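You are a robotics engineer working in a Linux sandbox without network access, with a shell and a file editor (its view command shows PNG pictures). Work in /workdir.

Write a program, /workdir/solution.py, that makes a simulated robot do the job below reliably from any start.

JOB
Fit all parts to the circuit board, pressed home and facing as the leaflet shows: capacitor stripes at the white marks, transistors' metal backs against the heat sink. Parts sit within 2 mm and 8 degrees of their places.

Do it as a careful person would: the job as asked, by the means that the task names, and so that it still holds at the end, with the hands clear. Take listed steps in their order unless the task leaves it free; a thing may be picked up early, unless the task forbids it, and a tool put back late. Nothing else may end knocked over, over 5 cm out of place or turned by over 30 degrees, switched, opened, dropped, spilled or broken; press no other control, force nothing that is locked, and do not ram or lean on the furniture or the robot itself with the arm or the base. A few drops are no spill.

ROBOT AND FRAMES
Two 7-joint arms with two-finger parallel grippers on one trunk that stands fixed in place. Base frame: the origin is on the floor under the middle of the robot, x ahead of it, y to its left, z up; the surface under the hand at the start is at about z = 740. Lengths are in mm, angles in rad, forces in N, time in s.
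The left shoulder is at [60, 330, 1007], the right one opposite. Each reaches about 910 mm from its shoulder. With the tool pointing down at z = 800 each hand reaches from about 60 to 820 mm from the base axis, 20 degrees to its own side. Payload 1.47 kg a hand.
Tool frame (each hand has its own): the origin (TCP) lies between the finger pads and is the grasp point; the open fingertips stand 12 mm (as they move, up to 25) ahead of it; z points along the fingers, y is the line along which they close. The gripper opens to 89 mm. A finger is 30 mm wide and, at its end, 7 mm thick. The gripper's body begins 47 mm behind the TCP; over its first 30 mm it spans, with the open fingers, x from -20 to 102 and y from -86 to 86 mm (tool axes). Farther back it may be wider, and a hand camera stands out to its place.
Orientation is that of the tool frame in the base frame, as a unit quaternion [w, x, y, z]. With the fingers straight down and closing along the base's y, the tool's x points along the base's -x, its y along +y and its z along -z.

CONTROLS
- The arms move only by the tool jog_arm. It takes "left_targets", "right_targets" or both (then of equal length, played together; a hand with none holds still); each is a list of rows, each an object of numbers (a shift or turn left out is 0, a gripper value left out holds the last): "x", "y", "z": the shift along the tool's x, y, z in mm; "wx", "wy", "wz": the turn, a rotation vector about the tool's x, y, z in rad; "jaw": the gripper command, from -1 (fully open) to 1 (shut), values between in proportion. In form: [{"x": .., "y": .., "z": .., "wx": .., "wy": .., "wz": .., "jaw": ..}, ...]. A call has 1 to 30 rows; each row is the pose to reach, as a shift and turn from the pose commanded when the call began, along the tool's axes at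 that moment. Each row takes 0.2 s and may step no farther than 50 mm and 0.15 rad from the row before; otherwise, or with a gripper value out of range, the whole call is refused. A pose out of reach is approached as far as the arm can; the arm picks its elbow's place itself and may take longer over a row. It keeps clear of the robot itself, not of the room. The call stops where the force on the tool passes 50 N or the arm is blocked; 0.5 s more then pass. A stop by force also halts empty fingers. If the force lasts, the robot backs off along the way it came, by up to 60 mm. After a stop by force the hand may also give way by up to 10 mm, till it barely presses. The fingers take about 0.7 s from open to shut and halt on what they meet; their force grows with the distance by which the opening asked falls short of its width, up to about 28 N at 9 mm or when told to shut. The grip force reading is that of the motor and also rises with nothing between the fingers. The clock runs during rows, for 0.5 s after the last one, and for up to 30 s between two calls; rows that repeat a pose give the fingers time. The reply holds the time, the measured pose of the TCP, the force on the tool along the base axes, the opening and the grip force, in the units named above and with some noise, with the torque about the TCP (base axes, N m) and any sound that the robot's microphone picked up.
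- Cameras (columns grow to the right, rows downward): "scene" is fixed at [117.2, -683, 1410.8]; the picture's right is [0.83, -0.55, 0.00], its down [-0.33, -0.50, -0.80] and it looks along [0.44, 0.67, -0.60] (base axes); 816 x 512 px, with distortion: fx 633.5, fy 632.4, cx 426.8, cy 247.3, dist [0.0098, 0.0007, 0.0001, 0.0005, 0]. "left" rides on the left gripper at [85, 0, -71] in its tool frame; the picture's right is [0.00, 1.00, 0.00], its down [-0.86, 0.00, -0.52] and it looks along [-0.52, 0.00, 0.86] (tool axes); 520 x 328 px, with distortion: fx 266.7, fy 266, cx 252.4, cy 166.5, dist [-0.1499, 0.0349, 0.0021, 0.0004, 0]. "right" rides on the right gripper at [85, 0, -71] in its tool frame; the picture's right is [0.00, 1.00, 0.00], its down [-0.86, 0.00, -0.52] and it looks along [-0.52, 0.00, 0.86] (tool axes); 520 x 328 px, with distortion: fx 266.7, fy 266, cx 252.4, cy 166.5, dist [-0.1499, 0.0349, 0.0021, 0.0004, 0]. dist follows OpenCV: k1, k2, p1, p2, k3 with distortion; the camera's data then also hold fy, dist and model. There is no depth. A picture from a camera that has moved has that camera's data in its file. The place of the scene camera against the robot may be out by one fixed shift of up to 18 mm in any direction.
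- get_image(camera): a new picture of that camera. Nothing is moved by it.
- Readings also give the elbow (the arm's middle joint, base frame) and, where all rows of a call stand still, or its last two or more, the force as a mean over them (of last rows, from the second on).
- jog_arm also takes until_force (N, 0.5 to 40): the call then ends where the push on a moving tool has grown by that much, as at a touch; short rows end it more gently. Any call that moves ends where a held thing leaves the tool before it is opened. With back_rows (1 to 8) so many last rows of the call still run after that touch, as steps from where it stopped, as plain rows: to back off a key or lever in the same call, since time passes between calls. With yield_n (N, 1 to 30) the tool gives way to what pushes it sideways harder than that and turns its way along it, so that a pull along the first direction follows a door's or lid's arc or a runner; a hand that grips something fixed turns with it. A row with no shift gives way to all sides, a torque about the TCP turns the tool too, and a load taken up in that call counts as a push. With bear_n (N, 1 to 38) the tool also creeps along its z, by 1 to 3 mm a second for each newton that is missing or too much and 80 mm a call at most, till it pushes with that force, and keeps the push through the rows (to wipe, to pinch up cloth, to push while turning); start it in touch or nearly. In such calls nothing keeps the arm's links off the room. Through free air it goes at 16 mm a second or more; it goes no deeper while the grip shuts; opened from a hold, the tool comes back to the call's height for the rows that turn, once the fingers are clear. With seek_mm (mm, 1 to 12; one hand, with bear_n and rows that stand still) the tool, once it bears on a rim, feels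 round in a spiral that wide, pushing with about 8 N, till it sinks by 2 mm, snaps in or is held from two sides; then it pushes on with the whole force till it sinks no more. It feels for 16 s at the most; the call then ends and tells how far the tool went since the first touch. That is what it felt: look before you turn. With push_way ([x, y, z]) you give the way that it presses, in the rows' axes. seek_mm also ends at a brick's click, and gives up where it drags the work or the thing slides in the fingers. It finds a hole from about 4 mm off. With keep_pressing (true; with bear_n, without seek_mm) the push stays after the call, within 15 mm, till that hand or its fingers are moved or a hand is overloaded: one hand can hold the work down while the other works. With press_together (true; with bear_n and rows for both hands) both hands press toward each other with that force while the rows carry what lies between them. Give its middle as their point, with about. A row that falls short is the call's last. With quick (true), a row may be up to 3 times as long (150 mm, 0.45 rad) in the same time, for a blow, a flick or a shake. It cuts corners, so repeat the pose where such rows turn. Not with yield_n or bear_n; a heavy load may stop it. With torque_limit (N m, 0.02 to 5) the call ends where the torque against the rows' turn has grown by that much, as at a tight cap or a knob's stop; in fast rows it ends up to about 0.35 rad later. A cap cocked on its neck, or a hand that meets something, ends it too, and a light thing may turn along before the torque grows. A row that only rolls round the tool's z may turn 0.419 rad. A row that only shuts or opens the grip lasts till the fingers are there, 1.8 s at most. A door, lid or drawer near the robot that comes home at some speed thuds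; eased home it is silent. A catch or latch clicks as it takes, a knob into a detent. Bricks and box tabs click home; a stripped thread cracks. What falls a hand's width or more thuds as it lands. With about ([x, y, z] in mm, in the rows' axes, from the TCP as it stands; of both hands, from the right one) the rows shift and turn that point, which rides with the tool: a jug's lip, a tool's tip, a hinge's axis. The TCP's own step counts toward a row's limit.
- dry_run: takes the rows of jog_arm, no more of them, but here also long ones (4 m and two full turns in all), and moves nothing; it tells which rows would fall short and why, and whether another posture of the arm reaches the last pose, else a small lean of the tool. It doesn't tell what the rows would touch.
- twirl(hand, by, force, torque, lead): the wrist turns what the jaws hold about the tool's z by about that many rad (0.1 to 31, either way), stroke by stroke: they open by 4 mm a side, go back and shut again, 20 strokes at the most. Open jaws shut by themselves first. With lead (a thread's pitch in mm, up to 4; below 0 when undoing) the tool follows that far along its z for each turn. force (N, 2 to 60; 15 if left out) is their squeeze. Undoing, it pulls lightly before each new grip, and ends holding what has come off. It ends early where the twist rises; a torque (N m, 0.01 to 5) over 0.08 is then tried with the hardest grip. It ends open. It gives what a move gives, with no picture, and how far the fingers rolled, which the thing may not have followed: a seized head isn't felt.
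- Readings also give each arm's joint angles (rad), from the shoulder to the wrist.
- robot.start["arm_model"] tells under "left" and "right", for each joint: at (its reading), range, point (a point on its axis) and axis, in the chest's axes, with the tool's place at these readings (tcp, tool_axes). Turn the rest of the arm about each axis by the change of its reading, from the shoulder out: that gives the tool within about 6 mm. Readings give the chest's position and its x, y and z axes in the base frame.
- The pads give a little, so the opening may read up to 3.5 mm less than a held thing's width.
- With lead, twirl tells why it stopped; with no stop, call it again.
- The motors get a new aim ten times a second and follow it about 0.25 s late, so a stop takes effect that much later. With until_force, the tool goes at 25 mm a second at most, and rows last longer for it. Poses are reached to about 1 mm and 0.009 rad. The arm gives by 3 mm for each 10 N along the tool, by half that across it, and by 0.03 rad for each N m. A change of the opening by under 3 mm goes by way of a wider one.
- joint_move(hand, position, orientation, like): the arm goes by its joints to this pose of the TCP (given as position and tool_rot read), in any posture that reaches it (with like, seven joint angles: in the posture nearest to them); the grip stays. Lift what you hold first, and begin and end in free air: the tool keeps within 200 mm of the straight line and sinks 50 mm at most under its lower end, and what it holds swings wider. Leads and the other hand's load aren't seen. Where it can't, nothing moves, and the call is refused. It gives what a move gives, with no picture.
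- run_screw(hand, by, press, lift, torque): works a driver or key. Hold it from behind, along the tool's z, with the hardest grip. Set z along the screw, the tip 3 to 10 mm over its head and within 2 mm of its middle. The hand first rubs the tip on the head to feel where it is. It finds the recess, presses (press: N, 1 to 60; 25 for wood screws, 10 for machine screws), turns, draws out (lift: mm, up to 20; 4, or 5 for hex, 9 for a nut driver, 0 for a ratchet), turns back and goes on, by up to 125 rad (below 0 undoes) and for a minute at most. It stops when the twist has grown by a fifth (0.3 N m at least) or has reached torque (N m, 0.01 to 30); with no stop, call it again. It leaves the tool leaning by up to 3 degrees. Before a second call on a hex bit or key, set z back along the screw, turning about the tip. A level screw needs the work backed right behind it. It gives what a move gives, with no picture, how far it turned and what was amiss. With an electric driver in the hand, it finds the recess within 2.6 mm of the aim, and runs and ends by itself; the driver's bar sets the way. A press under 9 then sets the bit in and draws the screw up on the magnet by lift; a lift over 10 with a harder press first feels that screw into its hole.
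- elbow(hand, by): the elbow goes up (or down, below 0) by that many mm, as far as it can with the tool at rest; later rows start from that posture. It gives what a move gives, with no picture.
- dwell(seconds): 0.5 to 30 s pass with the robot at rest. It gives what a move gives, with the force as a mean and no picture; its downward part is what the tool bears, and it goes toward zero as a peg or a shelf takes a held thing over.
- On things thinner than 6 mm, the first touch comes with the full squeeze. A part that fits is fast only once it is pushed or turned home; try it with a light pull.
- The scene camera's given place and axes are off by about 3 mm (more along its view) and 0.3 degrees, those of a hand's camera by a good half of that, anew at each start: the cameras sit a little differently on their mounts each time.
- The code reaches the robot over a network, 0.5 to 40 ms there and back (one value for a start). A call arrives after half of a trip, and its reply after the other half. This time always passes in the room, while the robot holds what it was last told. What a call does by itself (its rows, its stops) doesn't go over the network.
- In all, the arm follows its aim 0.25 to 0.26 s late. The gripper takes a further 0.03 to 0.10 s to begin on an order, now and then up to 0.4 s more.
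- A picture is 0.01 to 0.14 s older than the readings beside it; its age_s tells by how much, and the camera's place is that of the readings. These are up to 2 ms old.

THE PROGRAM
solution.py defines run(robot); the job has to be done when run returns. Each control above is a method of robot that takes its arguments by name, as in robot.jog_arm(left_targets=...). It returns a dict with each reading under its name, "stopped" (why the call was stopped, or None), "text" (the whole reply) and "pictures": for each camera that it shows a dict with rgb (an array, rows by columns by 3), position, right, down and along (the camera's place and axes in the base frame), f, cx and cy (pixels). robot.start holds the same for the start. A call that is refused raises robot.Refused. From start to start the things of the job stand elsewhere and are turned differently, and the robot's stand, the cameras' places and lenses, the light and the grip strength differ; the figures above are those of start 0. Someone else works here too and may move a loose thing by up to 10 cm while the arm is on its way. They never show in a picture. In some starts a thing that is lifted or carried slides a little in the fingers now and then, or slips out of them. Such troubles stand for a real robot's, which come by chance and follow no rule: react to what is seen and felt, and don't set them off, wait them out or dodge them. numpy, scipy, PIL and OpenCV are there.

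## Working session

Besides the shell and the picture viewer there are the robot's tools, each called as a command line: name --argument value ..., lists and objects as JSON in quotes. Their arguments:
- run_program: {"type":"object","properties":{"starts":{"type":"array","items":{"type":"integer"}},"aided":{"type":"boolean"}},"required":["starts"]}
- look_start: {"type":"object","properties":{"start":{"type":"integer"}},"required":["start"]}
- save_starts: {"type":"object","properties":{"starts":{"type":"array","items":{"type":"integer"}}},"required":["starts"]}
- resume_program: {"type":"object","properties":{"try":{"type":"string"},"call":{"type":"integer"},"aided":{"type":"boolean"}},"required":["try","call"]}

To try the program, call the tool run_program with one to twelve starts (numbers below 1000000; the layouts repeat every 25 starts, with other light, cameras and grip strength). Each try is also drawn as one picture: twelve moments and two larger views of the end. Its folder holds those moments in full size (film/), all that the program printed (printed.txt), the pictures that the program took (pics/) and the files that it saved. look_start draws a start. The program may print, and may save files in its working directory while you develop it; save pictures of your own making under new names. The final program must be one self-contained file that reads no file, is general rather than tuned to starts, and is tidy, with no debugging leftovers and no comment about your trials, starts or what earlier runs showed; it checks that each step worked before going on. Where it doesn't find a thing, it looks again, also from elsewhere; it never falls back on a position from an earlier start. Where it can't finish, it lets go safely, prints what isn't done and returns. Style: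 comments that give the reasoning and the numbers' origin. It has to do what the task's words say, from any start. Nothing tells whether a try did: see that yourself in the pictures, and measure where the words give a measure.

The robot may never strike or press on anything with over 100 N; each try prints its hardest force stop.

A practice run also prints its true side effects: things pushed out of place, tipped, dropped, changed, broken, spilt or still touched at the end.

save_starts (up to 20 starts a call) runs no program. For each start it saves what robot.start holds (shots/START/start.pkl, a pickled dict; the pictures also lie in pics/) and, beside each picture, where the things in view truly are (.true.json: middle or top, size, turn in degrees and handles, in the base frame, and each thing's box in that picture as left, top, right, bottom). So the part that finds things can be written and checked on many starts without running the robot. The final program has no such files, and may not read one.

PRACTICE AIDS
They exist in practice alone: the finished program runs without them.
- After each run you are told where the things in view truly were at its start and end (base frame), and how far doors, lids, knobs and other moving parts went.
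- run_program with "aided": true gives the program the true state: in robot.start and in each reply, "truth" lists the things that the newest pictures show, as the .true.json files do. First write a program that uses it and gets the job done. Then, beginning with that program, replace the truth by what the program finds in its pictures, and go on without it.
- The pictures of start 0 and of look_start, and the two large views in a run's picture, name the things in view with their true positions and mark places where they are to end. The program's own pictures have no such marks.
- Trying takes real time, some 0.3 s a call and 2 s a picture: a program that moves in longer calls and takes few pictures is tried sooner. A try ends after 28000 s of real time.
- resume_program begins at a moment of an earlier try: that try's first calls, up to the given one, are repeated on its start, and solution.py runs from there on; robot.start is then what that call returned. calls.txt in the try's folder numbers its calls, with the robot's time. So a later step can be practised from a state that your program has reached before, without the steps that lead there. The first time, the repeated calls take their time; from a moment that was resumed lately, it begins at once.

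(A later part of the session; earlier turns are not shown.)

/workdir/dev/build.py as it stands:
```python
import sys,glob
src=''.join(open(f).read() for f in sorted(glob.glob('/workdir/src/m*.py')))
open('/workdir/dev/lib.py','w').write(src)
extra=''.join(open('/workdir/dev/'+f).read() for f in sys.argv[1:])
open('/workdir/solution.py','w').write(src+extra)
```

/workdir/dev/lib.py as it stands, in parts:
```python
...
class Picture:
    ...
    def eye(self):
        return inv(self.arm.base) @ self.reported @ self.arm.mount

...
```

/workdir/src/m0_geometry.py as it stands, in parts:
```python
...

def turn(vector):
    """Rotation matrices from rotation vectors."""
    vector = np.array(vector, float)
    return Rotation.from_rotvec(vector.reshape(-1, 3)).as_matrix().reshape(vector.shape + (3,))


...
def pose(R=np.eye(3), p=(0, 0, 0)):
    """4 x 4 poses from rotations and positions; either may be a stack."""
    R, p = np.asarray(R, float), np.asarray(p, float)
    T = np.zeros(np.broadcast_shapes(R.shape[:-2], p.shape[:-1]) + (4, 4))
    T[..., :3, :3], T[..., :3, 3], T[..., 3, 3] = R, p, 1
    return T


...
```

```bash
cd /workdir; cat src/m5*.py src/m6*.py src/m7*.py
```

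```text
# ---------------------------------------------------------------- hands and arms

OPEN = 89.0  # the widest opening, from the task
CAMERA = np.array([85.0, 0, -71])  # its place and view in the tool frame, from the task
CAMERA_VIEW = unit([-0.5165, 0, 0.8563])
PAD_HALF = 15.5  # half a finger's width
FINGER_BOXES = 8  # so many of the hand's boxes are fingers and their links


def tip(width):
    """How far the fingertips stand ahead of the TCP: they swing on links 55 mm long."""
    return np.sqrt(55.0 ** 2 - (35.5 - (OPEN - np.minimum(width, OPEN)) / 2) ** 2) - 30


def hand_boxes(width, opened=None):
    """The hand in its tool frame; with opened, all that the fingers sweep between the two."""
    inner, outer, end = width / 2, (opened or width) / 2, tip(width)
    back = tip(opened or width) - 41
    fingers = [box((-x, x), (s * a, s * b), z, FINGER) for x, a, b, z in (
        (PAD_HALF, inner, outer + 6.5, (back, end)),  # pad
        (8.5, inner + 6.5, outer + 14, (back, end - 8)),  # rib
        (14, inner, outer + 32, (back - 13, end - 41)),  # knuckle
        (14, 0, max(57, outer + 45), (-70, back - 13))) for s in (1, -1)]
    return np.array(fingers + [
        box((-26, 34), (-54, 54), (-80, -42)), box((-38, 40), (-54, 54), (-155, -70)),  # body
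        box((-58, -30), (-25, 25), (-122, -80)),  # plug
        box((72, 113), (-16, 16), (-100, -62), FINGER), box((30, 95), (-8, 8), (-145, -88), FINGER),  # camera
        box((-46, 46), (-46, 46), (-300, -150))])  # wrist


def limb(a, b, radius):
    """Boxes round the stretches from a to b."""
    T = pose(facing(b - a, Z + 0.01 * X), (a + b) / 2)
    T[:, 3, :2], T[:, 3, 2], T[:, 3, 3] = radius, norm(b - a, axis=1) / 2 + 0.7 * radius, UNKNOWN
    return T


class Arm:
    """One arm: its kinematics, what it holds and its ways of moving."""

    def __init__(self, cell, side):
        self.cell, self.side = cell, side
        self.sign = 1 if side == "left" else -1
        self.other = None
        self.held = None  # the part in the fingers
        self.grip = None  # its pose in the tool frame
        self.parked = False
        self.balance = np.zeros(3)  # its camera's colour cast
        self.model = cell.robot.start["arm_model"][side]
        self.zero, self.range = np.array(self.model["at"]), np.array(self.model["range"])
        self.set_frames(shift((0, 0, TABLE_HEIGHT - TABLE)), np.eye(4))

    def set_frames(self, base, mount):
        """base: the board's pose in this arm's readings; mount: the camera's true pose against its given one."""
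        self.base, self.mount = base, mount
        start, m = self.cell.robot.start, self.model
        chest = inv(base) @ pose(np.array(start["chest axes"]).T, start["chest position"])
        self.points = apply(chest, m["point"])
        self.axes = unit(np.array(m["axis"]) @ chest[:3, :3].T)
        self.tool_at_zero = chest @ pose(Rotation.from_matrix(np.array(m["tool_axes"]).T).as_matrix(), m["tcp"])
        self.shoulder = self.points[1]

    def reading(self, name):
        return self.cell.readings[f"{self.side}_{name}"]

    @property
    def tool(self):
        w, *xyz = self.reading("tool_rot")
        return inv(self.base) @ pose(Rotation.from_quat([*xyz, w]).as_matrix(), self.reading("position"))

    @property
    def width(self):
        return self.reading("gripper_width")

    @property
    def joints(self):
        return np.array(self.reading("joint angles"))

    def forward(self, q):
        """Tool poses, and the joints' points and axes, for a stack of joint angles."""
        R, t = np.tile(np.eye(3), (len(q), 1, 1)), np.zeros((len(q), 3))
        points, axes = np.empty((2, len(q), 7, 3))
        for j, d in enumerate((q - self.zero).T[..., None, None]):
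            points[:, j], axes[:, j] = R @ self.points[j] + t, R @ self.axes[j]
            K = np.cross(np.eye(3), self.axes[j])
            R = R @ (np.eye(3) + np.sin(d) * K + (1 - np.cos(d)) * (K @ K))
            t = points[:, j] - R @ self.points[j]
        return pose(R, t) @ self.tool_at_zero, points, axes

    def solve(self, T, rounds=22):
        """Joint angles for tool poses, elbow up, and how awkward they are (inf: out of reach).

        Damped least squares. The spare freedom keeps the arm in one upright plane, except
        where the upper arm leans back: then it leans straight back, not out toward the wall.
        """
        wrist = apply(T, (0, 0, -250)) - self.shoulder
        q = np.tile([0, 0.2, 0, 1.3, 0, 1.0, 0], (len(T), 1))
        heading = np.arctan2(wrist[:, 1], wrist[:, 0])
        q[:, 0] = heading * self.axes[0, 2]
        cost = np.full(len(T), np.inf)
        live = np.flatnonzero(norm(wrist, axis=1) < 760)
        if not len(live):
            return q, cost
        goal, a = T[live], q[live]
        now, _, axes = self.forward(a)
        roll = now[:, :3, :3].swapaxes(1, 2) @ goal[:, :3, :3]
        a[:, 6] += (np.arctan2(roll[:, 1, 0] - roll[:, 0, 1], roll[:, 0, 0] + roll[:, 1, 1])
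                    * (axes[:, 6] * now[:, :3, 2]).sum(1))
        for k in range(rounds):
            now, points, axes = self.forward(a)
            error = np.c_[(goal - now)[:, :3, 3] / 300,
                          np.cross(now[:, :3, :3], goal[:, :3, :3], axis=1).sum(2) / 2]
            Jt = np.concatenate([np.cross(axes, now[:, None, :3, 3] - points) / 300, axes], 2)
            J = Jt.swapaxes(1, 2)
            wish = np.zeros_like(a)
            if k < rounds - 4:
                back = np.clip((0.15 - a[:, 1]) / 0.4, 0, 1) * (heading[live] * self.sign < 0)
                wish[:, 0], wish[:, 2] = -0.6 * back * a[:, 0], -0.6 * (1 - back) * a[:, 2]
            step = wish + (Jt @ np.linalg.solve(J @ Jt + 1e-3 * np.eye(6),
                                                error[..., None] - J @ wish[..., None]))[..., 0]
            a += step * np.minimum(1, 0.6 / (abs(step).max(1, keepdims=True) + 1e-9))
            a[:, :6] = np.clip(a[:, :6], self.range[:6, 0] + 0.1, self.range[:6, 1] - 0.1)
        a[:, 6] = (a[:, 6] + np.pi) % (2 * np.pi) - np.pi
        # The elbow is all but straight at 0.65, the wrist's axes line up at 0, the roll ends at 3.05.
        good = ((norm(error, axis=1) < 0.004) & (angle(inv(now) @ goal) < 0.1)
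                & (a[:, 3] > 0.68) & (abs(a[:, 6]) < 2.92))
        awkward = (3 * np.maximum(0, 0.95 - a[:, 3]) + 4 * np.maximum(0, 0.4 - abs(a[:, 5]))
                   + np.maximum(0, abs(a[:, 6]) - 2.5) + 0.5 * np.maximum(0, abs(a[:, 4]) - 1.6)
                   + 2 * np.maximum(0, a[:, 5] - 2.4))
        q[live], cost[live] = a, np.where(good, awkward, np.inf)
        return q, cost

    def links(self, q):
        """Boxes round the upper arm, the elbow, the forearm and the wrist's motor."""
        _, p, axes = self.forward(q)
        along = axes[:, 4] * np.sign(((p[:, 4] - p[:, 3]) * axes[:, 4]).sum(1, keepdims=True))
        bend = p[:, 4] - 340 * along
        return np.stack([limb(p[:, 1], p[:, 2], 62), limb(bend, p[:, 4], 50),
                         limb(p[:, 3] - 85 * axes[:, 3], p[:, 3] + 85 * axes[:, 3], 50),
                         limb(p[:, 4] - 35 * axes[:, 5], p[:, 4] + 35 * axes[:, 5], 48)], 1)

    def load(self):
        """The hand and what it holds, in the tool frame."""
        boxes = hand_boxes(self.width)
        return np.concatenate([boxes, placed(self.grip, self.held.kind.boxes)]) if self.held else boxes

    def body(self, q, T=None, load=None):
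        """All boxes of the arm in these postures."""
        T = self.forward(q)[0] if T is None else T
        return np.concatenate([placed(T, self.load() if load is None else load), self.links(q)], 1)

    def body_now(self):
        return self.body(self.joints[None], self.tool[None])[0]

    def obstacles(self):
        return np.concatenate([self.cell.obstacles(), self.other.body_now()])

    def photograph(self):
        return Picture(self.cell.robot.get_image(camera=self.side)["pictures"][self.side], self)

    def jog(self, rows, **guards):
        self.parked = False
        return self.cell.command("jog_arm", **{f"{self.side}_targets": rows}, **guards)

    def set_width(self, width):
        self.jog([{"jaw": float(np.clip(1 - 2 * width / OPEN, -1, 1))}])

    def slide(self, T, step=25.0, rest=1, **guards):
        """Goes straight to a pose by steps of so many mm a row; returns why it stopped early, or None."""
        D = inv(self.tool) @ T
        whole = np.r_[D[:3, 3], Rotation.from_matrix(D[:3, :3]).as_rotvec()]
        n = int(np.clip(np.ceil(max(norm(whole[:3]) / step, norm(whole[3:]) / 0.12)), 1, 30 - rest))
        rows = [dict(zip(("x", "y", "z", "wx", "wy", "wz"), map(float, whole * min(1, (k + 1) / n))))
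                for k in range(n + rest)]
        return self.jog(rows, **guards)["stopped"]

    def nudge(self, by, **options):
        """Slides by a shift along the board's axes."""
        return self.slide(shift(by) @ self.tool, **options)

    def path_is_free(self, a, b, obstacles):
        """Whether the joints may go evenly from a to b, also by joint_move's own limits."""
        s = np.linspace(0, 1, 6 + int(8 * abs(a - b).max()))[:, None]
        q = a + s * (b - a)
        T = self.forward(q)[0]
        p = T[:, :3, 3]
        if norm(p - p[0] - s * (p[-1] - p[0]), axis=1).max() > 180 or p[:, 2].min() < p[[0, -1], 2].min() - 40:
            return False
        room = gaps(self.body(q, T), obstacles)
        ends = np.where(s[:, 0] < 0.5, room[0], room[-1])
        return bool((room >= np.minimum(20, ends - 2 + 40 * np.minimum(s, 1 - s)[:, 0])).all())

    def travel(self, T):
        """Goes to a pose through free air, by way of higher poses where the direct way is not clear."""
        def raised(P):
            return shift(110 * Z + 60 * unit((self.shoulder - P[:3, 3]) * (1, 1, 0))) @ P

        stops = np.array([self.tool, T, raised(self.tool), raised(T), self.rest_pose(), self.rest_pose(True)])
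        q, cost = self.solve(stops)
        q[0], obstacles, known = self.joints, self.obstacles(), {}
        if np.isinf(cost[1]):
            raise Setback("a pose is out of reach")

        def free(leg):
            if leg not in known:
                known[leg] = np.isfinite(cost[leg[1]]) and self.path_is_free(q[leg[0]], q[leg[1]], obstacles)
            return known[leg]

        at = 0
        for vias in ([], [3], [2], [2, 3], [5], [5, 3], [2, 5], [2, 5, 3], [4], [4, 3], [2, 4], [2, 4, 3],
                     [4, 5], [2, 4, 5, 3]):
            legs = list(itertools.pairwise([at] + [v for v in vias if v != at] + [1]))
            if not all(map(free, legs)):
                continue
            for leg in legs:
                if not self.swing(stops[leg[1]], q[leg[1]]):
                    known[leg] = False
                    break
                at = leg[1]
            if at == 1:
                return
        raise Setback("no free way for the arm")

    def swing(self, T, q):
        """One joint_move; False if the robot refuses it."""
        T = self.base @ T
        *xyz, w = Rotation.from_matrix(T[:3, :3]).as_quat()
        self.parked = False
        try:
            reply = self.cell.command("joint_move", hand=self.side, position=T[:3, 3].tolist(),
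                                      orientation=[float(c) for c in (w, *xyz)], like=q.tolist())
        except self.cell.robot.Refused:
            return False
        if reply["stopped"]:
            raise Setback(f"the arm was stopped on its way: {reply['stopped']}")
        return True

    def rest_pose(self, ahead=False):
        """High up beside the arm's own shoulder, or ahead of it; the wrist's roll is in mid-range."""
        place = (400, self.sign * 270, 1020) if ahead else (300, self.sign * 380, 1020)
        return inv(self.base) @ pose(turn(np.pi * Z) @ DOWN, place)

    def draw_elbow_in(self):
        """Takes the posture that solve() prefers, with the tool where it is."""
        q, cost = self.solve(self.tool[None])
        q[0, 6] = np.clip(self.joints[6] + (q[0, 6] - self.joints[6] + np.pi) % (2 * np.pi) - np.pi, -2.9, 2.9)
        T = self.forward(q)[0][0]
        if norm(T[:3, 3] - self.tool[:3, 3]) < 20:
            self.swing(T, q[0])

    def park(self):
        if not self.parked:
            self.travel(self.rest_pose())
            self.parked = True

    def viewpoints(self, target, distance, obstacles, leans=(0, 20, 40)):
        """Reachable, free tool poses whose camera looks at target: poses, view directions, joints, costs."""
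        tilts = [rad(a) * compass(t) for a in leans for t in (rad(np.arange(0, 360, 45)) if a else [0])]
        R = (turn(tilts)[:, None] @ turn(rad(np.arange(0, 360, 30))[:, None] * Z) @ DOWN).reshape(-1, 3, 3)
        views = R @ CAMERA_VIEW
        T = pose(R, target - distance * views - R @ CAMERA)
        keep = (views[:, 2] < -0.6) & (gaps(placed(T, hand_boxes(OPEN)), obstacles) > 22)
        T, views = T[keep], views[keep]
        q, cost = self.solve(T)
        keep = np.isfinite(cost) & (gaps(self.links(q), obstacles) > 25)
        return T[keep], views[keep], q[keep], (cost + np.arccos(np.clip(-T[:, 2, 2], -1, 1)))[keep]

    def photograph_from(self, poses, q):
        """Pictures from these poses, always going on to the nearest one; unreachable ones are left out."""
        if self.width < OPEN - 5:
            self.set_width(OPEN)
        todo, pictures = list(range(len(poses))), []
        while todo:
            k = min(todo, key=lambda k: abs(q[k] - self.joints).max())
            todo.remove(k)
            try:
                self.travel(poses[k])
            except Setback:
                continue
            pictures.append(self.photograph())
        return pictures


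# ---------------------------------------------------------------- the workplace

class Cell:
    """The robot, and all that is known about the things on the bench."""

    def __init__(self, robot):
        self.robot, self.readings = robot, robot.start
        self.left, self.right = self.arms = [Arm(self, "left"), Arm(self, "right")]
        self.left.other, self.right.other = self.right, self.left
        self.parts = []
        # Till the leaflet is found, the hands keep above the bench and out of its far half.
        self.bench = box((200, 1200), (-900, 900), (-90, 60))[None]
        self.leaflet = box((660, 1200), (-900, 900), (0, 260))[None]

    def command(self, name, **arguments):
        self.readings = getattr(self.robot, name)(**arguments)
        return self.readings

    def fixed(self):
        """The bench, the leaflet and the scene camera."""
        camera = apply(inv(self.right.base), self.robot.start["pictures"]["scene"]["position"])
        return np.concatenate([self.bench, self.leaflet, box(*(camera[:, None] + [-40, 40]))[None]])

    def obstacles(self, but=None):
        held = [arm.held for arm in self.arms]
        return np.concatenate([self.fixed()] + [p.boxes() for p in self.parts if p is not but and p not in held])

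    def nearer_arm(self, point):
        return min(self.arms, key=lambda arm: norm(point - arm.shoulder))

    def find_board(self):
        """Looks from above till the board shows, and takes its frame for both arms."""
        for arm in self.arms:
            arm.draw_elbow_in()
        for x, y, lean in ((420, 0, -12), (420, -150, 0), (420, 150, 0), (330, 0, -25), (520, 0, -20)):
            arm = self.left if y > 0 else self.right
            arm.other.park()
            # The camera is on the robot's side of the hand, so that it looks down and ahead.
            T = pose(turn(-rad(lean) * Y) @ DOWN, (x, y, 320))
            for picture in arm.photograph_from([T], arm.solve(T[None])[0]):
                for board in rough_board_poses(picture)[:1]:
                    for a in self.arms:
                        a.set_frames(a.base @ board, a.mount)
                    self.bench = np.concatenate([BENCH, ROOM, box((-200, 200), (-450, 450), (-30, 45))[None]])
                    self.leaflet = placed(shift((170, 0, TABLE)), LEAFLET * [[1] * 4, [1] * 4, [1] * 4, [1, 3, 1, 1]])
                    return arm
        raise Setback("the circuit board was not found")

    def calibrate(self, arm):
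        """Five views of the board with the wrist turned far apart fix the camera's place on the hand."""
        arm.other.park()
        pictures, taken = [], []
        for count in (5, 3, 3):
            T, views, q, cost = arm.viewpoints(np.zeros(3), 215, arm.obstacles(), (0, 15, 30))
            features = np.c_[T[:, :3, 0], 1.5 * views]
            k = spread_out(features, cost - 3 * views[:, 2] ** 2, count, taken, 2.0)
            taken += list(features[k])
            pictures += arm.photograph_from(T[k], q[k])
            if calibrate(arm, pictures) >= 4:
                return pictures
        raise Setback(f"the {arm.side} camera could not be calibrated on the board")

    def overview(self, arm, places, distance=300):
        """A picture of each place, each from another side than the ones before."""
        arm.other.park()
        poses, joints, taken = [], [], []
        for x, y in places:
            T, views, q, cost = arm.viewpoints(np.array([x, y, MAT_TOP]), distance, arm.obstacles(), (0, 20))
            for k in spread_out(views, cost - 4 * views[:, 2] ** 2, 1, taken[-2:], 0.6):
                poses.append(T[k])
                joints.append(q[k])
                taken.append(views[k])
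        return arm.photograph_from(poses, joints)


# ---------------------------------------------------------------- choosing grasps
# A grasp is the tool's pose in the part's frame, the width held and a cost. Costs are in
# one loose unit: 1 is about what a lean of 35 degrees or a 4 mm shallow grip adds in risk.

GRASP = np.dtype([("pose", float, (4, 4)), ("width", float), ("cost", float)])
PASS_COST = 2.5  # of handing a part from one hand to the other
SPARE = 2.5  # the least that each finger stands off a part when the hand is open round it


@functools.cache
def all_grasps(kind):
    """Every 15 degrees round each closing axis, at several depths and side shifts."""
    rows = []
    for axis, width, bulk, extra in kind.holds:
        points = (Rotation.identity().apply(np.indices((9, 9, 9)).reshape(3, -1).T / 4 - 1) * bulk[3, :3]) @ bulk[:3, :3].T
        points = points[abs(points @ axis) < 0.01]
        for z in turn(rad(np.arange(0, 360, 15))[:, None] * axis) @ (X if abs(axis[2]) > 0.5 else Z):
            R = facing(z, np.cross(axis, z))
            across, _, along = (points @ R).T
            half, deep = across.max(), 2 * along.max()
            sides = [0, 17, -17, 36, -36] if half > 40 else [0] + [
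                s * (half + PAD_HALF - covered) for covered in (7, 10, 14, 19) if covered < 2 * half - 3 for s in (1, -1)]
            for side, depth in itertools.product(sides, {*np.minimum([5.5, 7, 9, 12, 16, 21], deep + 4), deep - 1.8}):
                end = depth - deep / 2
                inside = np.minimum(np.minimum(end - along, along - end + 30), PAD_HALF - abs(across - side))
                if inside.max() > 3.5 and depth < 30:
                    touched = points[inside > 0]
                    length = np.sqrt(12 * touched.var(0).sum()) + 0.1
                    lever = norm(bulk[:3, 3] + touched.mean(0) - kind.middle)
                    cost = extra + 4 / inside.max() + 6 / length + lever / 40
                    T = pose(R, bulk[:3, 3] + R @ (side, 0, end - tip(width)))
                    rows += [(T, width, cost), (T @ pose(turn(np.pi * Z)), width, cost)]
    grasps = np.array(rows, GRASP).view(np.recarray)
    # Nothing but the pads may touch the part; its boxes are up to 1.5 mm too large where it is round.
    clear = np.zeros(len(grasps), bool)
    for width in set(grasps.width):
        k = grasps.width == width
        clear[k] = gaps(placed(grasps.pose[k], hand_boxes(width + 3.2)[:4]), kind.boxes, 1) > 0
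    return grasps[clear]


def sample(grasps, count):
    """Some of the grasps that are possible: the cheapest, and others of every sort."""
    grasps = grasps[np.isfinite(grasps.cost)]
    order = np.argsort(grasps.cost)
    return grasps[np.r_[order[:count // 4], RANDOM.permutation(order[count // 4:])][:count]]


def hands(T, widths, spare):
    """The boxes of hands at these tool poses, opened by spare on each side."""
    boxes = np.empty((len(T), len(hand_boxes(OPEN)), 4, 4))
    for width in set(widths):
        boxes[widths == width] = placed(T[widths == width], hand_boxes(width, width + 2 * spare))
    return boxes


def lean(T):
    return np.arccos(np.clip(-T[..., 2, 2], -1, 1))


def hovering(T):
    """The pose that a hand comes to a grasp from: back along the fingers, above all loose parts."""
    return shift(15 * Z) @ T @ shift(-55 * Z)


def reach_costs(arm, P, grasps, most_lean, hard, soft=()):
    """What it costs to hold a part that is at P in these ways; inf where it can't be done.

    The hand must clear the hard boxes. It may brush the soft ones, the other loose parts.
    """
    T = P @ grasps.pose
    cost = np.where(lean(T) < most_lean, grasps.cost + (lean(T) / rad(35)) ** 2, np.inf)
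    for boxes, least, ample in ((hard, 1.2, 4), (soft, -4, 4)):
        k = np.flatnonzero(np.isfinite(cost))
        if len(k) and len(boxes):
            near = boxes[gaps(boxes[:, None], box(*(P[:3, 3, None] + [-330, 330]))[None], 1) < 1]
            gap = gaps(hands(T[k], grasps.width[k], SPARE), near, ample)
            cost[k] += np.where(gap > least, 0.06 * (ample - gap) ** 2 + 3 * (gap < 1), np.inf)
    k = np.flatnonzero(np.isfinite(cost))
    k = np.setdiff1d(k, np.argsort(cost)[150:][RANDOM.random(max(0, len(cost) - 150)) > 350 / (len(k) + 1)])
    awkward = np.full(len(cost), np.inf)
    for poses in (T, hovering(T)):
        if len(k):
            q, more = arm.solve(poses[k])
            awkward[k] = np.where(gaps(arm.links(q), hard, 15) < 15, np.inf, more + np.nan_to_num(awkward[k], posinf=0))
            k = k[np.isfinite(awkward[k])]
    return cost + awkward / 2


def with_costs(grasps, cost):
    grasps = grasps.copy()
    grasps.cost = cost
    return grasps


def passing_costs(givers, takers):
    """For each pair of grasps, the taker's cost plus that of passing; inf where the jaws would meet."""
    def jaws(grasps):
        return np.array([placed(g.pose, box((-PAD_HALF, PAD_HALF), about(0, g.width + 13),
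                                            (-40, tip(g.width)))[None]) for g in grasps]).reshape(-1, 1, 4, 4)

    i, j = np.indices((len(givers), len(takers))).reshape(2, -1)
    # The hands' bodies need their fingers to point at least 70 degrees apart.
    apart = np.arccos(np.clip((givers.pose[i, :3, 2] * takers.pose[j, :3, 2]).sum(1), -1, 1))
    gap = np.full(len(i), -1.0)
    k = np.flatnonzero(apart > rad(70))
    gap[k] = gaps(jaws(givers)[i[k]], jaws(takers)[j[k]], 5)
    cost = PASS_COST + takers.cost[j] + 0.1 * (5 - gap) ** 2 + 0.3 * abs(apart - rad(105))
    return np.where(gap > 1.8, cost, np.inf).reshape(len(givers), len(takers))


class Plan:
    """The ways to bring a part of one kind to one home, as things stand on the board."""

    def __init__(self, cell, kind, home):
        self.cell, self.kind, self.home = cell, kind, home
        self.hard = np.concatenate([cell.fixed()] + [p.boxes() for p in cell.parts if p.home is not None])
        grasps = all_grasps(kind)
        self.fitters = {arm: sample(with_costs(grasps, self.fitting_costs(arm, grasps).min(0)), 160) for arm in cell.arms}

    def fitting_costs(self, arm, grasps):
        """Of pressing the part home with these grasps, for each way that it may face."""
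        off_centre = norm(apply(grasps.pose, 18 * Z)[:, :2], axis=1) / 40
        return np.array([reach_costs(arm, self.home @ way, grasps, rad(48), self.hard) + off_centre
                         for way in self.kind.ways])

    @functools.cache
    def takers(self, arm):
        """Grasps with which this arm may take the part over: to fit it, or to hand it back."""
        grasps = sample(all_grasps(self.kind), 400)
        back = passing_costs(grasps, self.fitters[arm.other]).min(1, initial=np.inf)
        return np.concatenate([self.fitters[arm], sample(with_costs(grasps, grasps.cost + back), 140)]).view(np.recarray)

    def picks(self, arm, part):
        """Grasps for picking the part up, the best first, with the cost of the whole way home."""
        grasps = all_grasps(self.kind)
        loose = np.concatenate([np.zeros((0, 4, 4))] + [p.boxes() for p in self.cell.parts if p.home is None and p is not part])
        grasps = sample(with_costs(grasps, reach_costs(arm, part.pose, grasps, rad(62), self.hard, loose)), 400)
        onward = self.fitting_costs(arm, with_costs(grasps, 0)).min(0)
        if (grasps.cost + onward).min(initial=np.inf) > 6:
            onward = np.minimum(onward, passing_costs(grasps, self.takers(arm.other)).min(1, initial=np.inf))
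        # A part that can't be brought home from where it lies can still be laid down elsewhere.
        grasps.cost += np.minimum(onward, 25)
        return grasps[np.argsort(grasps.cost)]

    def handover(self, giver, held):
        """The best taker's grasp for a part held so, and the part's pose for the handover; or None."""
        takers = self.takers(giver.other)
        takers = with_costs(takers, passing_costs(held, takers)[0])
        takers = takers[np.isfinite(takers.cost)]
        if len(takers):
            takers = takers[gaps(hands(takers.pose, takers.width, 4), hands(held.pose, held.width, 4)[0], 2) > 1.5]
        for taker in takers[np.argsort(takers.cost)][:12]:
            P = meeting_pose(giver, held[0], taker, self.kind)
            if P is not None:
                return taker, P


def stations(cell):
    """Places for the hands to meet, and their costs: low, and best over the foam, in case a part falls."""
    places = np.array(list(itertools.product((-110, -40), (-200, -100, 0, 100, 200), (90, 130, 180))), float)
    between = np.mean([arm.shoulder[1] for arm in cell.arms])
    return places, places[:, 2] / 150 + 0.3 * (support(places) != FOAM_TOP) + abs(places[:, 1] - between) / 400


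def meeting_pose(giver, given, taken, kind):
    """A pose of the part in which both arms reach their grasps, each coming from its own side; or None."""
    a, b = given.pose[:3, 2], taken.pose[:3, 2]
    # Turned so, the fingers form a V that opens upward; it may also lean and swivel.
    level = np.stack([np.cross(unit(a - b), np.eye(3)[abs(a - b).argmin()]), a - b][::-1])
    down = unit(a + b) if norm(a + b) > 0.2 else unit(level[1])
    V = facing(-giver.sign * Y, -Z) @ facing(a - b, down).T
    leans = np.arange(0, 360, 30) if norm(a + b) < 0.8 else np.arange(-60, 61, 20)
    R = np.array([turn(rad(swivel) * Z) @ turn(rad(tip_over) * X) @ turn(rad(roll) * Y) @ V
                  for swivel in (-30, 0, 30) for tip_over in (-20, 0, 20) for roll in leans])
    places, cost = stations(giver.cell)
    i, j = RANDOM.integers((len(R), len(places)), size=(260, 2)).T
    P, cost = pose(R[i], places[j] - R[i] @ kind.middle), cost[j]
    obstacles, bodies = giver.cell.obstacles(), []
    for arm, grasp, back in ((giver.other, taken, 60), (giver, given, 50), (giver.other, taken, 0), (giver, given, 0)):
        T = P @ grasp.pose @ shift(-back * Z)
        q, awkward = arm.solve(T)
        body = arm.body(q, T, hand_boxes(grasp.width, grasp.width + 12))
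        keep = np.isfinite(awkward) & (gaps(body, obstacles, 25) > 24)
        P, cost, bodies = P[keep], (cost + awkward / 2 + lean(T) ** 2 / 8)[keep], [b[keep] for b in bodies + [body]]
        if not len(P):
            return None
    cost[np.minimum(gaps(bodies[2][:, -5:], bodies[3]), gaps(bodies[3][:, -5:], bodies[2])) < 20] = np.inf
    return P[cost.argmin()] if np.isfinite(cost.min()) else None
```

```bash
cd /workdir; cat dev/ds.py dev/t_plan.py dev/x_collect.py dev/learn.py dev/t_sur.py dev/mont.py; head -c 2500 truth.txt
```

```text
import sys,pickle,time,glob; sys.path.insert(0,'/workdir/dev')
from lib import *
from mont import mont
np.set_printoptions(suppress=True,precision=2,linewidth=170)
class A:
    def set_frames(s,b,m): s.base,s.mount=b,m
def load(f):
    d=pickle.load(open(f,'rb')); arms={}
    for s,(b,m) in d['frames'].items(): a=A(); a.base,a.mount,a.side=b,m,s; a.balance=np.zeros(3); arms[s]=a
    def mk(ps):
        o=[]
        for x in ps:
            p=Picture.__new__(Picture); p.arm=arms[x['side']]; p.shot=x['shot']; p.rgb=p.shot['rgb']; p.hands=x['hands']; p.tool=x['tool']
            axes=Rotation.from_matrix(np.c_[p.shot["right"],p.shot["down"],p.shot["along"]]); p.reported=pose(axes.as_matrix(),p.shot['position']); o.append(p)
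        return o
    d['cal']=mk(d['cal']); d['sur']=mk(d['sur']); d['close']=[(t,mk(ps)) for t,ps in d['close']]; d['arms']=arms; d['b0'][2]=770.
    import os
    if os.path.exists(f+'.fr'): fr=pickle.load(open(f+'.fr','rb'))
    else:
        for s,a in arms.items(): calibrate(a,[p for p in d['cal'] if p.arm is a])
        fr={s:(a.base,a.mount) for s,a in arms.items()}; pickle.dump(fr,open(f+'.fr','wb'))
    for s,a in arms.items(): a.set_frames(*fr[s])
    for p in d['cal']+d['sur']+[p for _,ps in d['close'] for p in ps]: p.hands=placed(inv(p.arm.base)@d['frames'][p.arm.side][0],p.hands)
    for s,a in arms.items(): a.balance=colour_balance([p for p in d['sur'] if p.arm is a])
    return d
FILES=sorted(glob.glob('/workdir/runs/0*/data.pkl'))
NAMES={'power transistor':'transistor','heat sink':'heat sink','capacitor':'capacitor','relay':'relay','choke coil':'choke','screw terminal':'terminal','yellow blade fuse':'yellow fuse','orange blade fuse':'orange fuse','logic card':'logic card'}
KINDS={k.name:k for k in kinds_in_order()}
def err(kind,T,t,b0):
    c=(kind.corners.max(0)+kind.corners.min(0))/2; best=None
    for W in kind.ways:
        R=(T@W)[:3,:3]@turn(-np.pi/2*Z)
        e=(np.degrees(np.arctan2(R[1,0],R[0,0]))-t['yaw']+180)%360-180,np.degrees(np.arccos(np.clip(R[2,2],-1,1)))-t['tilt']
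        if best is None or abs(e[0])<abs(best[0]): best=e
    return apply(T,c)+b0-t['centre'],np.array(best)
def overlay(kind,T,view,n=200,edges=True):
    im=(255*(np.clip(view.rgb,0,255)/255)**0.75).astype(np.uint8); s=n/im.shape[0]; im=cv2.resize(im,(n,n),interpolation=cv2.INTER_CUBIC)
    if edges:
        e=visible_edges(kind,T,view); u,v,_=view.project(e[:,:3],T)
        for a,b in zip(u,v): 
            i,j=int((a+.5)*s),int((b+.5)*s)
            if 0<=i<n and 0<=j<n: im[j,i]=(0,255,255) if kind.name in('logic card','orange fuse','choke','yellow fuse','heat sink') else (255,0,0) if kind.name=='terminal' else (0,255,0)
    return im
from ds import *
import multiprocessing as mp
gt=pickle.load(open('gt.pkl','rb'))
class R: pass
def mkcell(d,st):
    r=R(); r.start=pickle.load(open(glob.glob('/workdir/shots/*/start.pkl')[0],'rb')); cell=Cell(r)
    for a in cell.arms: a.set_frames(d['arms'][a.side].base,np.eye(4))
    cell.bench=np.r_[BENCH,ROOM]; cell.leaflet=placed(d['leaflet'],LEAFLET); return cell
def desc(g):
    a=g.pose[:3,2]; return f"w{g.width:.0f} a{(a*10).round().astype(int)}".replace('  ',' ')
def one(f):
    d=load(f); st=f.split('start')[1].split('/')[0]; cell=mkcell(d,st); out=f'{st}: '; t0=time.time()
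    cell.parts=[Part(KINDS[NAMES[t['name']]],gt[f,n]) for n,(t,ps) in enumerate(d['close']) if ps]
    for kind in KINDS.values():
        for home in kind.homes:
            ps=[p for p in cell.parts if p.kind is kind and p.home is None]
            if ps:
                part=ps[0]; plan=Plan(cell,kind,home)
                P={a:plan.picks(a,part) for a in cell.arms}; arm=min(P,key=lambda a:P[a].cost.min(initial=np.inf)); 
                out+=f'{kind.name[:4]} '
                if not len(P[arm]): out+='NOPICK'
                else:
                    held=P[arm][:1]; out+=f'{held.cost[0]:.0f}{arm.side[0]}'; cell.parts.remove(part)
                    for step in range(4):
                        if np.isfinite(plan.fitting_costs(arm,with_costs(held,0)).min()): break
                        h=plan.handover(arm,held)
                        if h is None: out+='>NONE'; break
                        arm=arm.other; held=np.array([h[0]],GRASP).view(np.recarray); out+='>'+arm.side[0]
                    cell.parts.append(part)
                out+=', '
            else: part=Part(kind,home); cell.parts.append(part)
            part.pose=part.home=home
    return out+' %.0fs'%(time.time()-t0)
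if __name__=='__main__':
    for k in KINDS.values(): t0=time.time(); print(k.name,len(all_grasps(k)),round(time.time()-t0,1),end='; ')
    print()
    if len(sys.argv)>1:
        import cProfile,pstats; cProfile.run('print(one(FILES[0]))','/tmp/prof'); pstats.Stats('/tmp/prof').sort_stats('cumtime').print_stats(16); sys.exit()
    with mp.Pool(2) as P:
        for o in P.imap(one,FILES,1): print(o)

import pickle,time
def run(robot):
    t0=time.time(); cell=Cell(robot); truth={}
    oc=cell.command
    log=open('log.txt','w')
    def cmd(name,**k):
        try: r=oc(name,**k)
        except robot.Refused as e: print('refused',str(e)[:150],file=log,flush=True); raise
        print(name,r['time_s'],k.get('hand'),r['stopped'],file=log,flush=True)
        return r
    cell.command=cmd
    gi=robot.get_image
    def photo(self):
        r=gi(camera=self.side); p=Picture(r['pictures'][self.side],self); p.truth=r.get('truth',[]); p.tool=self.tool
        for t in p.truth: 
            if not any(u['name']==t['name'] and norm(np.array(u['centre'])-t['centre'])<8 for u in truth.values()): truth[len(truth)]=t
        return p
    Arm.photograph=photo
    def pack(ps): return [dict(shot=p.shot,side=p.arm.side,hands=p.hands,tool=p.tool,truth=p.truth) for p in ps]
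    first=cell.find_board(); out={'cal':[],'sur':[],'close':[]}; sur=[]
    for arm in (first,first.other):
        out['cal']+=pack(cell.calibrate(arm)); s=arm.sign
        sur+=cell.overview(arm,[(-120,s*90),(-110,s*340),(0,s*260),(120,s*360),(150,s*110)])
    out['sur']=pack(sur)
    T,sc=find_leaflet(sur); print('leaflet',T[:3,3].round(),np.degrees(np.arctan2(T[1,0],T[0,0])).round(1),round(sc,2),'t',cell.readings['time_s'],'base',cell.left.base[:3,3].round(1),cell.right.base[:3,3].round(1))
    cell.leaflet=placed(T,LEAFLET); cell.bench=np.concatenate([BENCH,ROOM,box((-200,200),(-450,450),(-30,10))[None]])
    out['leaflet']=T; out['frames']={a.side:(a.base,a.mount) for a in cell.arms}
    b0=np.r_[np.round(cell.right.base[:2,3]/50-[.9,.22])*50+[45,11],768.6]; out['b0']=b0
    things=[t for t in truth.values() if any(w in t['name'] for w in ('capac','choke','sink','card','fuse','transistor','relay','terminal'))]
    out['truth']=list(truth.values())
    pickle.dump(out,open('data.pkl','wb'))
    for t in sorted(things,key=lambda t:-t['centre'][1]):
        c=np.array(t['centre'])-b0
        if 'transistor' in t['name'] and abs(c[1]-253)>30: continue
        arm=cell.nearer_arm(c); arm.other.park()
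        P,views,q,cost=arm.viewpoints(c,215 if 'sink' in t['name'] else 175,arm.obstacles())
        k=spread_out(views,cost,3)
        ps=arm.photograph_from(P[k],q[k]); out['close'].append((t,pack(ps)))
        if len(ps)<3: print('few',t['name'],len(ps),len(P))
    pickle.dump(out,open('data.pkl','wb'))
    print(len(things),'things; sim',cell.readings['time_s'],'real',round(time.time()-t0),'cpu',round(time.process_time()))
from ds import *
import multiprocessing as mp, re, collections
gt=pickle.load(open('gt.pkl','rb'))
NM='UNKNOWN WOOD MAT FOAM PCB STEEL BLACK METAL WHITE BLUE GREEN RED YELLOW ORANGE COPPER GOLD FINS PRINT PIN FINGER'.split()
def one(f):
    d=load(f); S=collections.defaultdict(list)
    parts=[(KINDS[NAMES[t['name']]],gt[f,n],ps) for n,(t,ps) in enumerate(d['close']) if ps]
    room=np.r_[BENCH,placed(d['leaflet'],LEAFLET)]
    for k,T,ps in parts:
        others=np.concatenate([placed(T2,k2.boxes) for k2,T2,_ in parts if T2 is not T])
        for p in ps:
            v=View(p,apply(T,k.middle),k.radius+16,np.r_[room,others])
            F=np.c_[v.features.reshape(-1,3),v.detail]
            eye=v.eye_from(T); w=k.areas*(unit(eye-k.points)*k.normals).sum(1)
            u,vv,dep=v.project(k.points,T); at=v.pixel(u,vv)
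            i=np.flatnonzero((w>0)&(dep<v.depth.ravel()[at]+1.5)); i=i[~k.hidden(k.points[i],eye)]
            for l,m in enumerate(k.materials):
                j=i[k.layers[i]==l]; S[m].append(np.c_[F[at[j]],w[j]/ (w[i].sum()**0.5)])
            mask=np.zeros(v.depth.shape,np.uint8); mask.ravel()[at]=1; mask=cv2.dilate(mask,np.ones((5,5),np.uint8))
            st=v.stuff.reshape(mask.shape).astype(np.uint8); flat=cv2.dilate(st,np.ones((3,3),np.uint8))==cv2.erode(st,np.ones((3,3),np.uint8))
            near=cv2.distanceTransform(1-mask,cv2.DIST_L2,3)
            for m in (WOOD,MAT,FOAM):
                j=np.flatnonzero((st==m)&(mask==0)&flat&(v.depth>0))[::7]; S[m].append(np.c_[F[j],(0.03+np.exp(-near.ravel()[j]/5))/mask.size])
    for p in d['cal']:
        v=View(p,np.zeros(3),125,room); F=np.c_[v.features.reshape(-1,3),v.detail]
        for m in (PCB,STEEL): j=np.flatnonzero((v.stuff==m)&(v.depth.ravel()>0))[::31]; S[m].append(np.c_[F[j],np.ones(len(j))])
    return {m:np.concatenate(x) for m,x in S.items()}
def gmm(D,K):
    best=None
    if len(D)>15000: D=D[np.random.choice(len(D),15000,replace=False)]
    x,w=D[:,:3],D[:,4]/D[:,4].sum()
    for rep in range(3):
        mu=x[np.random.choice(len(x),K,p=w)]; sh=np.full(K,.4); hu=np.full(K,.2); pi=np.full(K,1/K)
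        for it in range(40):
            dd=x[:,None]-mu; L=pi/(sh*hu**2)*np.exp(-(dd[...,0]**2/sh**2+(dd[...,1:]**2).sum(2)/hu**2)/2)
            tot=L.sum(1,keepdims=True)+0.02; r=L/tot*w[:,None]; n=r.sum(0)+1e-9; pi=n/n.sum(); mu=r.T@x/n[:,None]; dd=x[:,None]-mu
            sh=np.sqrt((r*dd[...,0]**2).sum(0)/n+.12**2); hu=np.sqrt((r*(dd[...,1:]**2).sum(2)).sum(0)/n/2+.035**2)
        ll=w@np.log(tot[:,0])
        if best is None or ll>best[0]: best=ll,np.c_[pi,mu,sh,hu][np.argsort(-pi)]
    return best[1],w@D[:,3]
if __name__=='__main__':
    with mp.Pool(2) as P: R=P.map(one,FILES)
    R+=[pickle.load(open(f,'rb')) for f in glob.glob('/workdir/dev/extra_*.pkl')]
    S={m:np.concatenate([r[m] for r in R if m in r]) for m in set().union(*R)}
    K={BLACK:5,METAL:4,GOLD:4,FINS:4,BLUE:4,PIN:3,COPPER:3,WHITE:2,PRINT:2,FINGER:1,WOOD:3,MAT:3,FOAM:3,PCB:3}
    txt='    UNKNOWN: (30, "60 480 3 -3 50 10, 40 440 0 -10 80 70"),\n    FINGER: (10, "100 370 2 0 35 8"),\n'
    for m in sorted(S):
        print(NM[m],len(S[m]),end='; ')
        g,det=gmm(S[m],K.get(m,3))
        txt+=f'    {NM[m]}: ({round(100*np.clip(det,.04,.9))}, "'+', '.join(' '.join(str(int(round(100*c))) for c in r) for r in g)+'"),\n'
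    print(txt)
    s=open('/workdir/src/m4_fit.py').read()
    s=re.sub(r'COLOURS = \{\n.*?\n\}\n',lambda m:'COLOURS = {\n'+txt+'}\n',s,flags=re.S)
    open('/workdir/src/m4_fit.py','w').write(s)
from ds import *
import multiprocessing as mp
gt=pickle.load(open('gt.pkl','rb'))
def one(f):
    d=load(f); t0=time.time(); room=np.r_[BENCH,placed(d['leaflet'],LEAFLET)]
    found=find_parts({k:len(k.homes) for k in KINDS.values()},d['sur']+d['cal'][::3],room)
    out=f.split('/')[3][4:]+f' {len(found)} '
    for p in found:
        k=p.kind; c=(k.corners.max(0)+k.corners.min(0))/2
        tr=[np.array(t['centre'])-d['b0'] for t in d['truth'] if NAMES.get(t['name'])==k.name]
        dd=min(norm(apply(p.pose,c)-t) for t in tr)
        if dd>4 or p.fit.quality<1: out+=f'{k.name[:4]} {dd:.0f}mm q{p.fit.quality:.1f}({p.fit.colour:.1f},{p.fit.outline:.2f},{len(p.fit.views)}v){p.middle.round() if dd>15 else ""}; '
    miss=[k.name for k in KINDS.values() if sum(p.kind is k for p in found)<len(k.homes)]
    return out+f' missing {miss} %.0fs'%(time.time()-t0)
if len(sys.argv)>1:
    import cProfile,pstats; cProfile.run('one(FILES[0])','/tmp/prof'); pstats.Stats('/tmp/prof').sort_stats('tottime').print_stats(12); sys.exit()
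with mp.Pool(2) as P:
    for o in P.map(one,FILES,1): print(o)
import sys,pickle,cv2,numpy as np
def mont(ims,cols,out,scale=1):
    ims=[cv2.resize(i,None,fx=scale,fy=scale,interpolation=cv2.INTER_CUBIC) if scale!=1 else i for i in ims]
    h=max(i.shape[0] for i in ims);w=max(i.shape[1] for i in ims)
    rows=(len(ims)+cols-1)//cols
    W=np.zeros((rows*h,cols*w,3),np.uint8)
    for k,i in enumerate(ims): W[k//cols*h:k//cols*h+i.shape[0],k%cols*w:k%cols*w+i.shape[1]]=i
    cv2.imwrite(out,W[...,::-1])
if __name__=='__main__':
    cols=int(sys.argv[1]);sc=float(sys.argv[2])
    mont([pickle.load(open(f,'rb'))['rgb'] if f.endswith('pkl') else cv2.imread(f)[...,::-1] for f in sys.argv[3:]],cols,'v/a.png',sc)
--- start 0 16
capacitor          [605, -289, 776] [25, 25, 38] 0 0 [757, 795] 
capacitor          [701, -229, 753] [25, 25, 38] 135 90 [737, 768] 
capacitor          [714, -327, 759] [25, 25, 38] 110 180 [740, 778] 
choke coil         [402, -311, 759] [26, 16, 35] 99 93 [750, 767] 
circuit board fixt [545, -39, 766] [250, 160, 29] -90 0 [751, 780] 
heat sink          [682, 232, 761] [150, 20, 46] 74 104 [740, 781] 
logic card         [474, 146, 772] [36, 7, 33] -90 0 [756, 789] 
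orange blade fuse  [409, -41, 755] [29, 9, 30] -73 87 [749, 760] 
power transistor   [540, 142, 771] [16, 5, 33] -90 0 [755, 788] 
power transistor   [540, 190, 771] [16, 5, 33] 90 0 [755, 788] 
power transistor   [540, 238, 771] [16, 5, 33] -90 0 [755, 788] 
power transistor   [540, 286, 771] [16, 5, 33] -90 0 [755, 788] 
relay              [429, -176, 768] [28, 28, 34] -145 0 [751, 785] 
screw terminal     [363, 113, 758] [26, 14, 25] 5 90 [751, 765] 
screw terminal     [441, 12, 758] [26, 14, 25] -134 90 [751, 765] 
yellow blade fuse  [663, -302, 755] [29, 9, 30] 125 87 [749, 760] 
--- start 1 15
capacitor          [705, -339, 776] [25, 25, 38] 0 0 [757, 795] 
capacitor          [705, -279, 776] [25, 25, 38] -90 0 [757, 795] 
capacitor          [748, -496, 752] [25, 25, 38] 179 90 [738, 767] 
choke coil         [522, -338, 766] [26, 16, 35] 108 61 [748, 783] 
heat sink          [813, 139, 750] [150, 20, 46] -90 90 [740, 760] 
logic card         [574, 96, 772] [36, 7, 33] -90 0 [756, 789] 
orange blade fuse  [756, -238, 755] [29, 9, 30] 87 87 [749, 760] 
power transistor   [640, 92, 771] [16, 5, 33] -90 0 [755, 788] 
power transistor   [640, 140, 771] [16, 5, 33] 90 0 [755, 788] 
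power transistor   [640, 188, 771] [16, 5, 33] -90 0 [755, 788] 
power transistor   [640, 236, 771] [16, 5, 33] -90 0 [755, 788] 
relay              [765, -348, 768] [28, 28, 34] -18 0 [751, 785] 
screw terminal     [471, 202, 758] [26, 14, 25] -17 90 [751, 765] 
screw terminal     [546, 32, 758] [26, 14, 25] -111 90 [751, 765] 
yellow blade fuse  [501, -31, 755] [29, 9, 30] -47 87 [749, 760] 
--- start 2 16
capacitor          [743, -209, 757] [25, 25, 38] -35 29 [733, 781] 
capacitor          [745, -238, 759] [25, 25, 38] -6 180 [740, 778] 
capacitor          [775, -46, 752] [25, 25, 38] -88 90 [735, 770] 
choke coil         [467, -111, 764] [26, 16, 35] -98 58 [748, 780] 
circuit board fixt [595, 61, 766] [250, 160, 29] -90 0 [751, 780] 
heat sink          [749, 348, 751] [150, 20, 46] 92 94 [740, 763
```

View /workdir/start0/pics/000_scene.png

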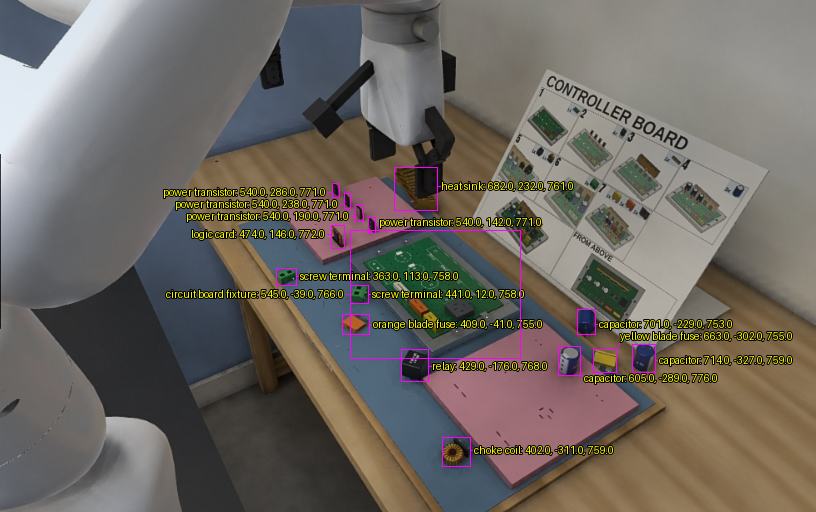

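```bash
cd /workdir; export OMP_NUM_THREADS=1 OPENBLAS_NUM_THREADS=1
python3 - <<'E'
import re
s=open('src/m0_geometry.py').read()
s=s.replace('''def turn(vector):''','''def cross(a, b):
    """np.cross along the last axis, without its overhead."""
    return a[..., [1, 2, 0]] * b[..., [2, 0, 1]] - a[..., [2, 0, 1]] * b[..., [1, 2, 0]]


def turn(vector):''')
open('src/m0_geometry.py','w').write(s)
s=open('src/m5_arm.py').read()
s=s.replace('''        self.tool_at_zero =''','''        K = np.cross(np.eye(3), self.axes[:, None])
        self.rodrigues = np.stack([np.broadcast_to(np.eye(3), K.shape), K, K @ K], 1).reshape(7, 3, 9)
        self.tool_at_zero =''')
old=s[s.index('        R, t = np.tile(np.eye(3), (len(q)'):s.index('        return pose(R, t) @ self.tool_at_zero')]
new='''        d = (q - self.zero).T
        turns = (np.stack([np.ones_like(d), np.sin(d), 1 - np.cos(d)], -1) @ self.rodrigues).reshape(7, -1, 3, 3)
        for j in range(1, 7):
            turns[j] = turns[j - 1] @ turns[j]
        # A joint's own turn leaves its point and its axis where they are.
        axes, links = ((turns.reshape(7, -1, 3) @ v[..., None]).reshape(7, -1, 3) for v in (
            self.axes, np.diff(self.points, axis=0, append=self.tool_at_zero[None, :3, 3])))
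        ends = self.points[0] + np.cumsum(links, 0)
        return pose(turns[6] @ self.tool_at_zero[:3, :3], ends[6]), (ends - links).swapaxes(0, 1), axes.swapaxes(0, 1)
'''
s=s.replace(old+'        return pose(R, t) @ self.tool_at_zero, points, axes\n',new)
s=s.replace("np.cross(now[:, :3, :3], goal[:, :3, :3], axis=1).sum(2) / 2]","cross(now[:, :3, :3].swapaxes(1, 2), goal[:, :3, :3].swapaxes(1, 2)).sum(1) / 2]")
s=s.replace("np.cross(axes, now[:, None, :3, 3] - points)","cross(axes, now[:, None, :3, 3] - points)")
open('src/m5_arm.py','w').write(s)
E
python3 dev/build.py x_collect.py; cd dev; time python3 t_plan.py p 2>&1 | cut -c1-220 | grep -v '^$'
```

```text
transistor 3640 0.5; heat sink 1168 0.2; capacitor 16464 2.9; relay 5920 0.9; choke 2758 0.5; terminal 4904 0.7; yellow fuse 4860 0.7; orange fuse 4860 0.7; logic card 1790 0.4; 
0: tran 0l, tran 0l, heat 6l>r, capa 12r>l>r, capa 1r, capa 5r>l, rela 1l, chok 6l>r, term 5l>r, term 15r>l>r, yell 9r>l>r, oran 5l>r, logi 1l,  26s
Mon Dec 21 21:41:27 2026    /tmp/prof
         2010453 function calls (1955804 primitive calls) in 26.289 seconds
   Ordered by: cumulative time
   List reduced from 350 to 16 due to restriction <16>
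   ncalls  tottime  percall  cumtime  percall filename:lineno(function)
        1    0.000    0.000   26.289   26.289 {built-in method builtins.exec}
        1    0.000    0.000   26.289   26.289 <string>:1(<module>)
        1    0.002    0.002   26.288   26.288 /workdir/dev/t_plan.py:11(one)
      121    0.154    0.001   16.311    0.135 /workdir/dev/lib.py:1448(reach_costs)
       26    0.004    0.000   14.225    0.547 /workdir/dev/lib.py:1516(picks)
 1232/515    5.301    0.004   10.253    0.020 /workdir/dev/lib.py:103(gaps)
      209    2.790    0.013   10.051    0.048 /workdir/dev/lib.py:1114(solve)
       76    0.007    0.000    9.517    0.125 /workdir/dev/lib.py:1503(fitting_costs)
       13    0.001    0.000    7.524    0.579 /workdir/dev/lib.py:1497(__init__)
       43    0.239    0.006    6.469    0.150 /workdir/dev/lib.py:1478(passing_costs)
       16    0.008    0.001    3.901    0.244 /workdir/dev/lib.py:1509(takers)
     4970    2.151    0.000    3.693    0.001 /workdir/dev/lib.py:1102(forward)
       11    0.001    0.000    3.656    0.332 /workdir/dev/lib.py:1528(handover)
       11    0.057    0.005    3.067    0.279 /workdir/dev/lib.py:1548(meeting_pose)
       86    0.174    0.002    3.057    0.036 /workdir/dev/lib.py:1480(jaws)
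real	0m37.006s
user	0m35.435s
sys	0m0.523s
```

```bash
cd /workdir/dev; export OMP_NUM_THREADS=1 OPENBLAS_NUM_THREADS=1; time python3 t_plan.py 2>&1 | cut -c1-260
```

```text
transistor 3640 0.4; heat sink 1168 0.2; capacitor 16464 2.7; relay 5920 0.9; choke 2758 0.6; terminal 4904 0.6; yellow fuse 4860 0.5; orange fuse 4860 0.6; logic card 1790 0.4; 
0: tran 0l, tran 0l, heat 6l>r, capa 12r>l>r, capa 1r, capa 5r>l, rela 1l, chok 6l>r, term 5l>r, term 15r>l>r, yell 9r>l>r, oran 5l>r, logi 1l,  23s
11: tran 0l, tran 0l, heat 6l>r, capa 1r, capa 5r>l, capa 5r>l, rela 5r, chok 5l>r, term 6l>r, term 9l>r>l, yell 6l>r, oran 5r>l, logi 1l,  23s
18: tran 0l, tran 0l, heat 5l>r, capa 5r, capa 8r>l, capa 5r>l, rela 1r, chok 5l>r, term 5l>r, term 9r>l>r, yell 5r>l, oran 11r>l>r, logi 1l,  23s
2: tran 0l, tran 0l, heat NOPICK, capa 5r>l, capa 4r, capa 5r>l, rela 1l, chok 6l>r, term 6l>r, term 9r>l>r, yell 6r, oran 8r>l>r, logi 1l,  21s
22: tran 1l, tran 1l, heat 4l, capa 2r, capa 3r, capa 7r>l, rela 8r>l, chok 6r>l, term 6l>r, term 10l>r>l, yell 6l, oran NOPICK, logi 1l,  18s
24: tran 0l, tran 0l, heat 2l, capa 1l, capa 5r>l, capa 5r>l, rela 5l>r, chok 7l>r, term 3l, term 9r>l>r, yell 5r>l, oran 22l>r>l, logi 1l,  20s
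3: tran 0l, tran 0l, heat 6l>r, capa 6r, capa 2r, capa 5r>l, rela 1r, chok 5l>r, term 6l>r, term 28l>NONE, yell 5r>l, oran 5r>l, logi 1l,  14s
4: tran 0l, tran 0l, heat 6l>r, capa 5r>l, capa 5r>l, capa 1r, rela 1l, chok 5r>l, term 5l>r, term 9r>l>r, yell 6r, oran 8r>l>r, logi 1l,  17s
7: tran 0l, tran 0l, heat 6l>r, capa NOPICK, capa NOPICK, capa 5l, rela 5r, chok 6r>l, term 5l>r, term 9r>l>r, yell 5l>r, oran 5l>r, logi 1l,  16s
8: tran 1l, tran 0l, heat 2l, capa 5r>l, capa 8r>l, capa 5r>l, rela 1l, chok 5l>r, term 6l>r, term 26l>NONE, yell 6r, oran 6r>l, logi 1l,  16s
9: tran 0l, tran 0l, heat 2l, capa 5r, capa 5r>l, capa 5r>l, rela 1l, chok NOPICK, term 5l>r, term 15l>r>l, yell 5l>r, oran 6r>l, logi 1l,  18s
real	2m0.510s
user	3m35.904s
sys	0m1.994s
```

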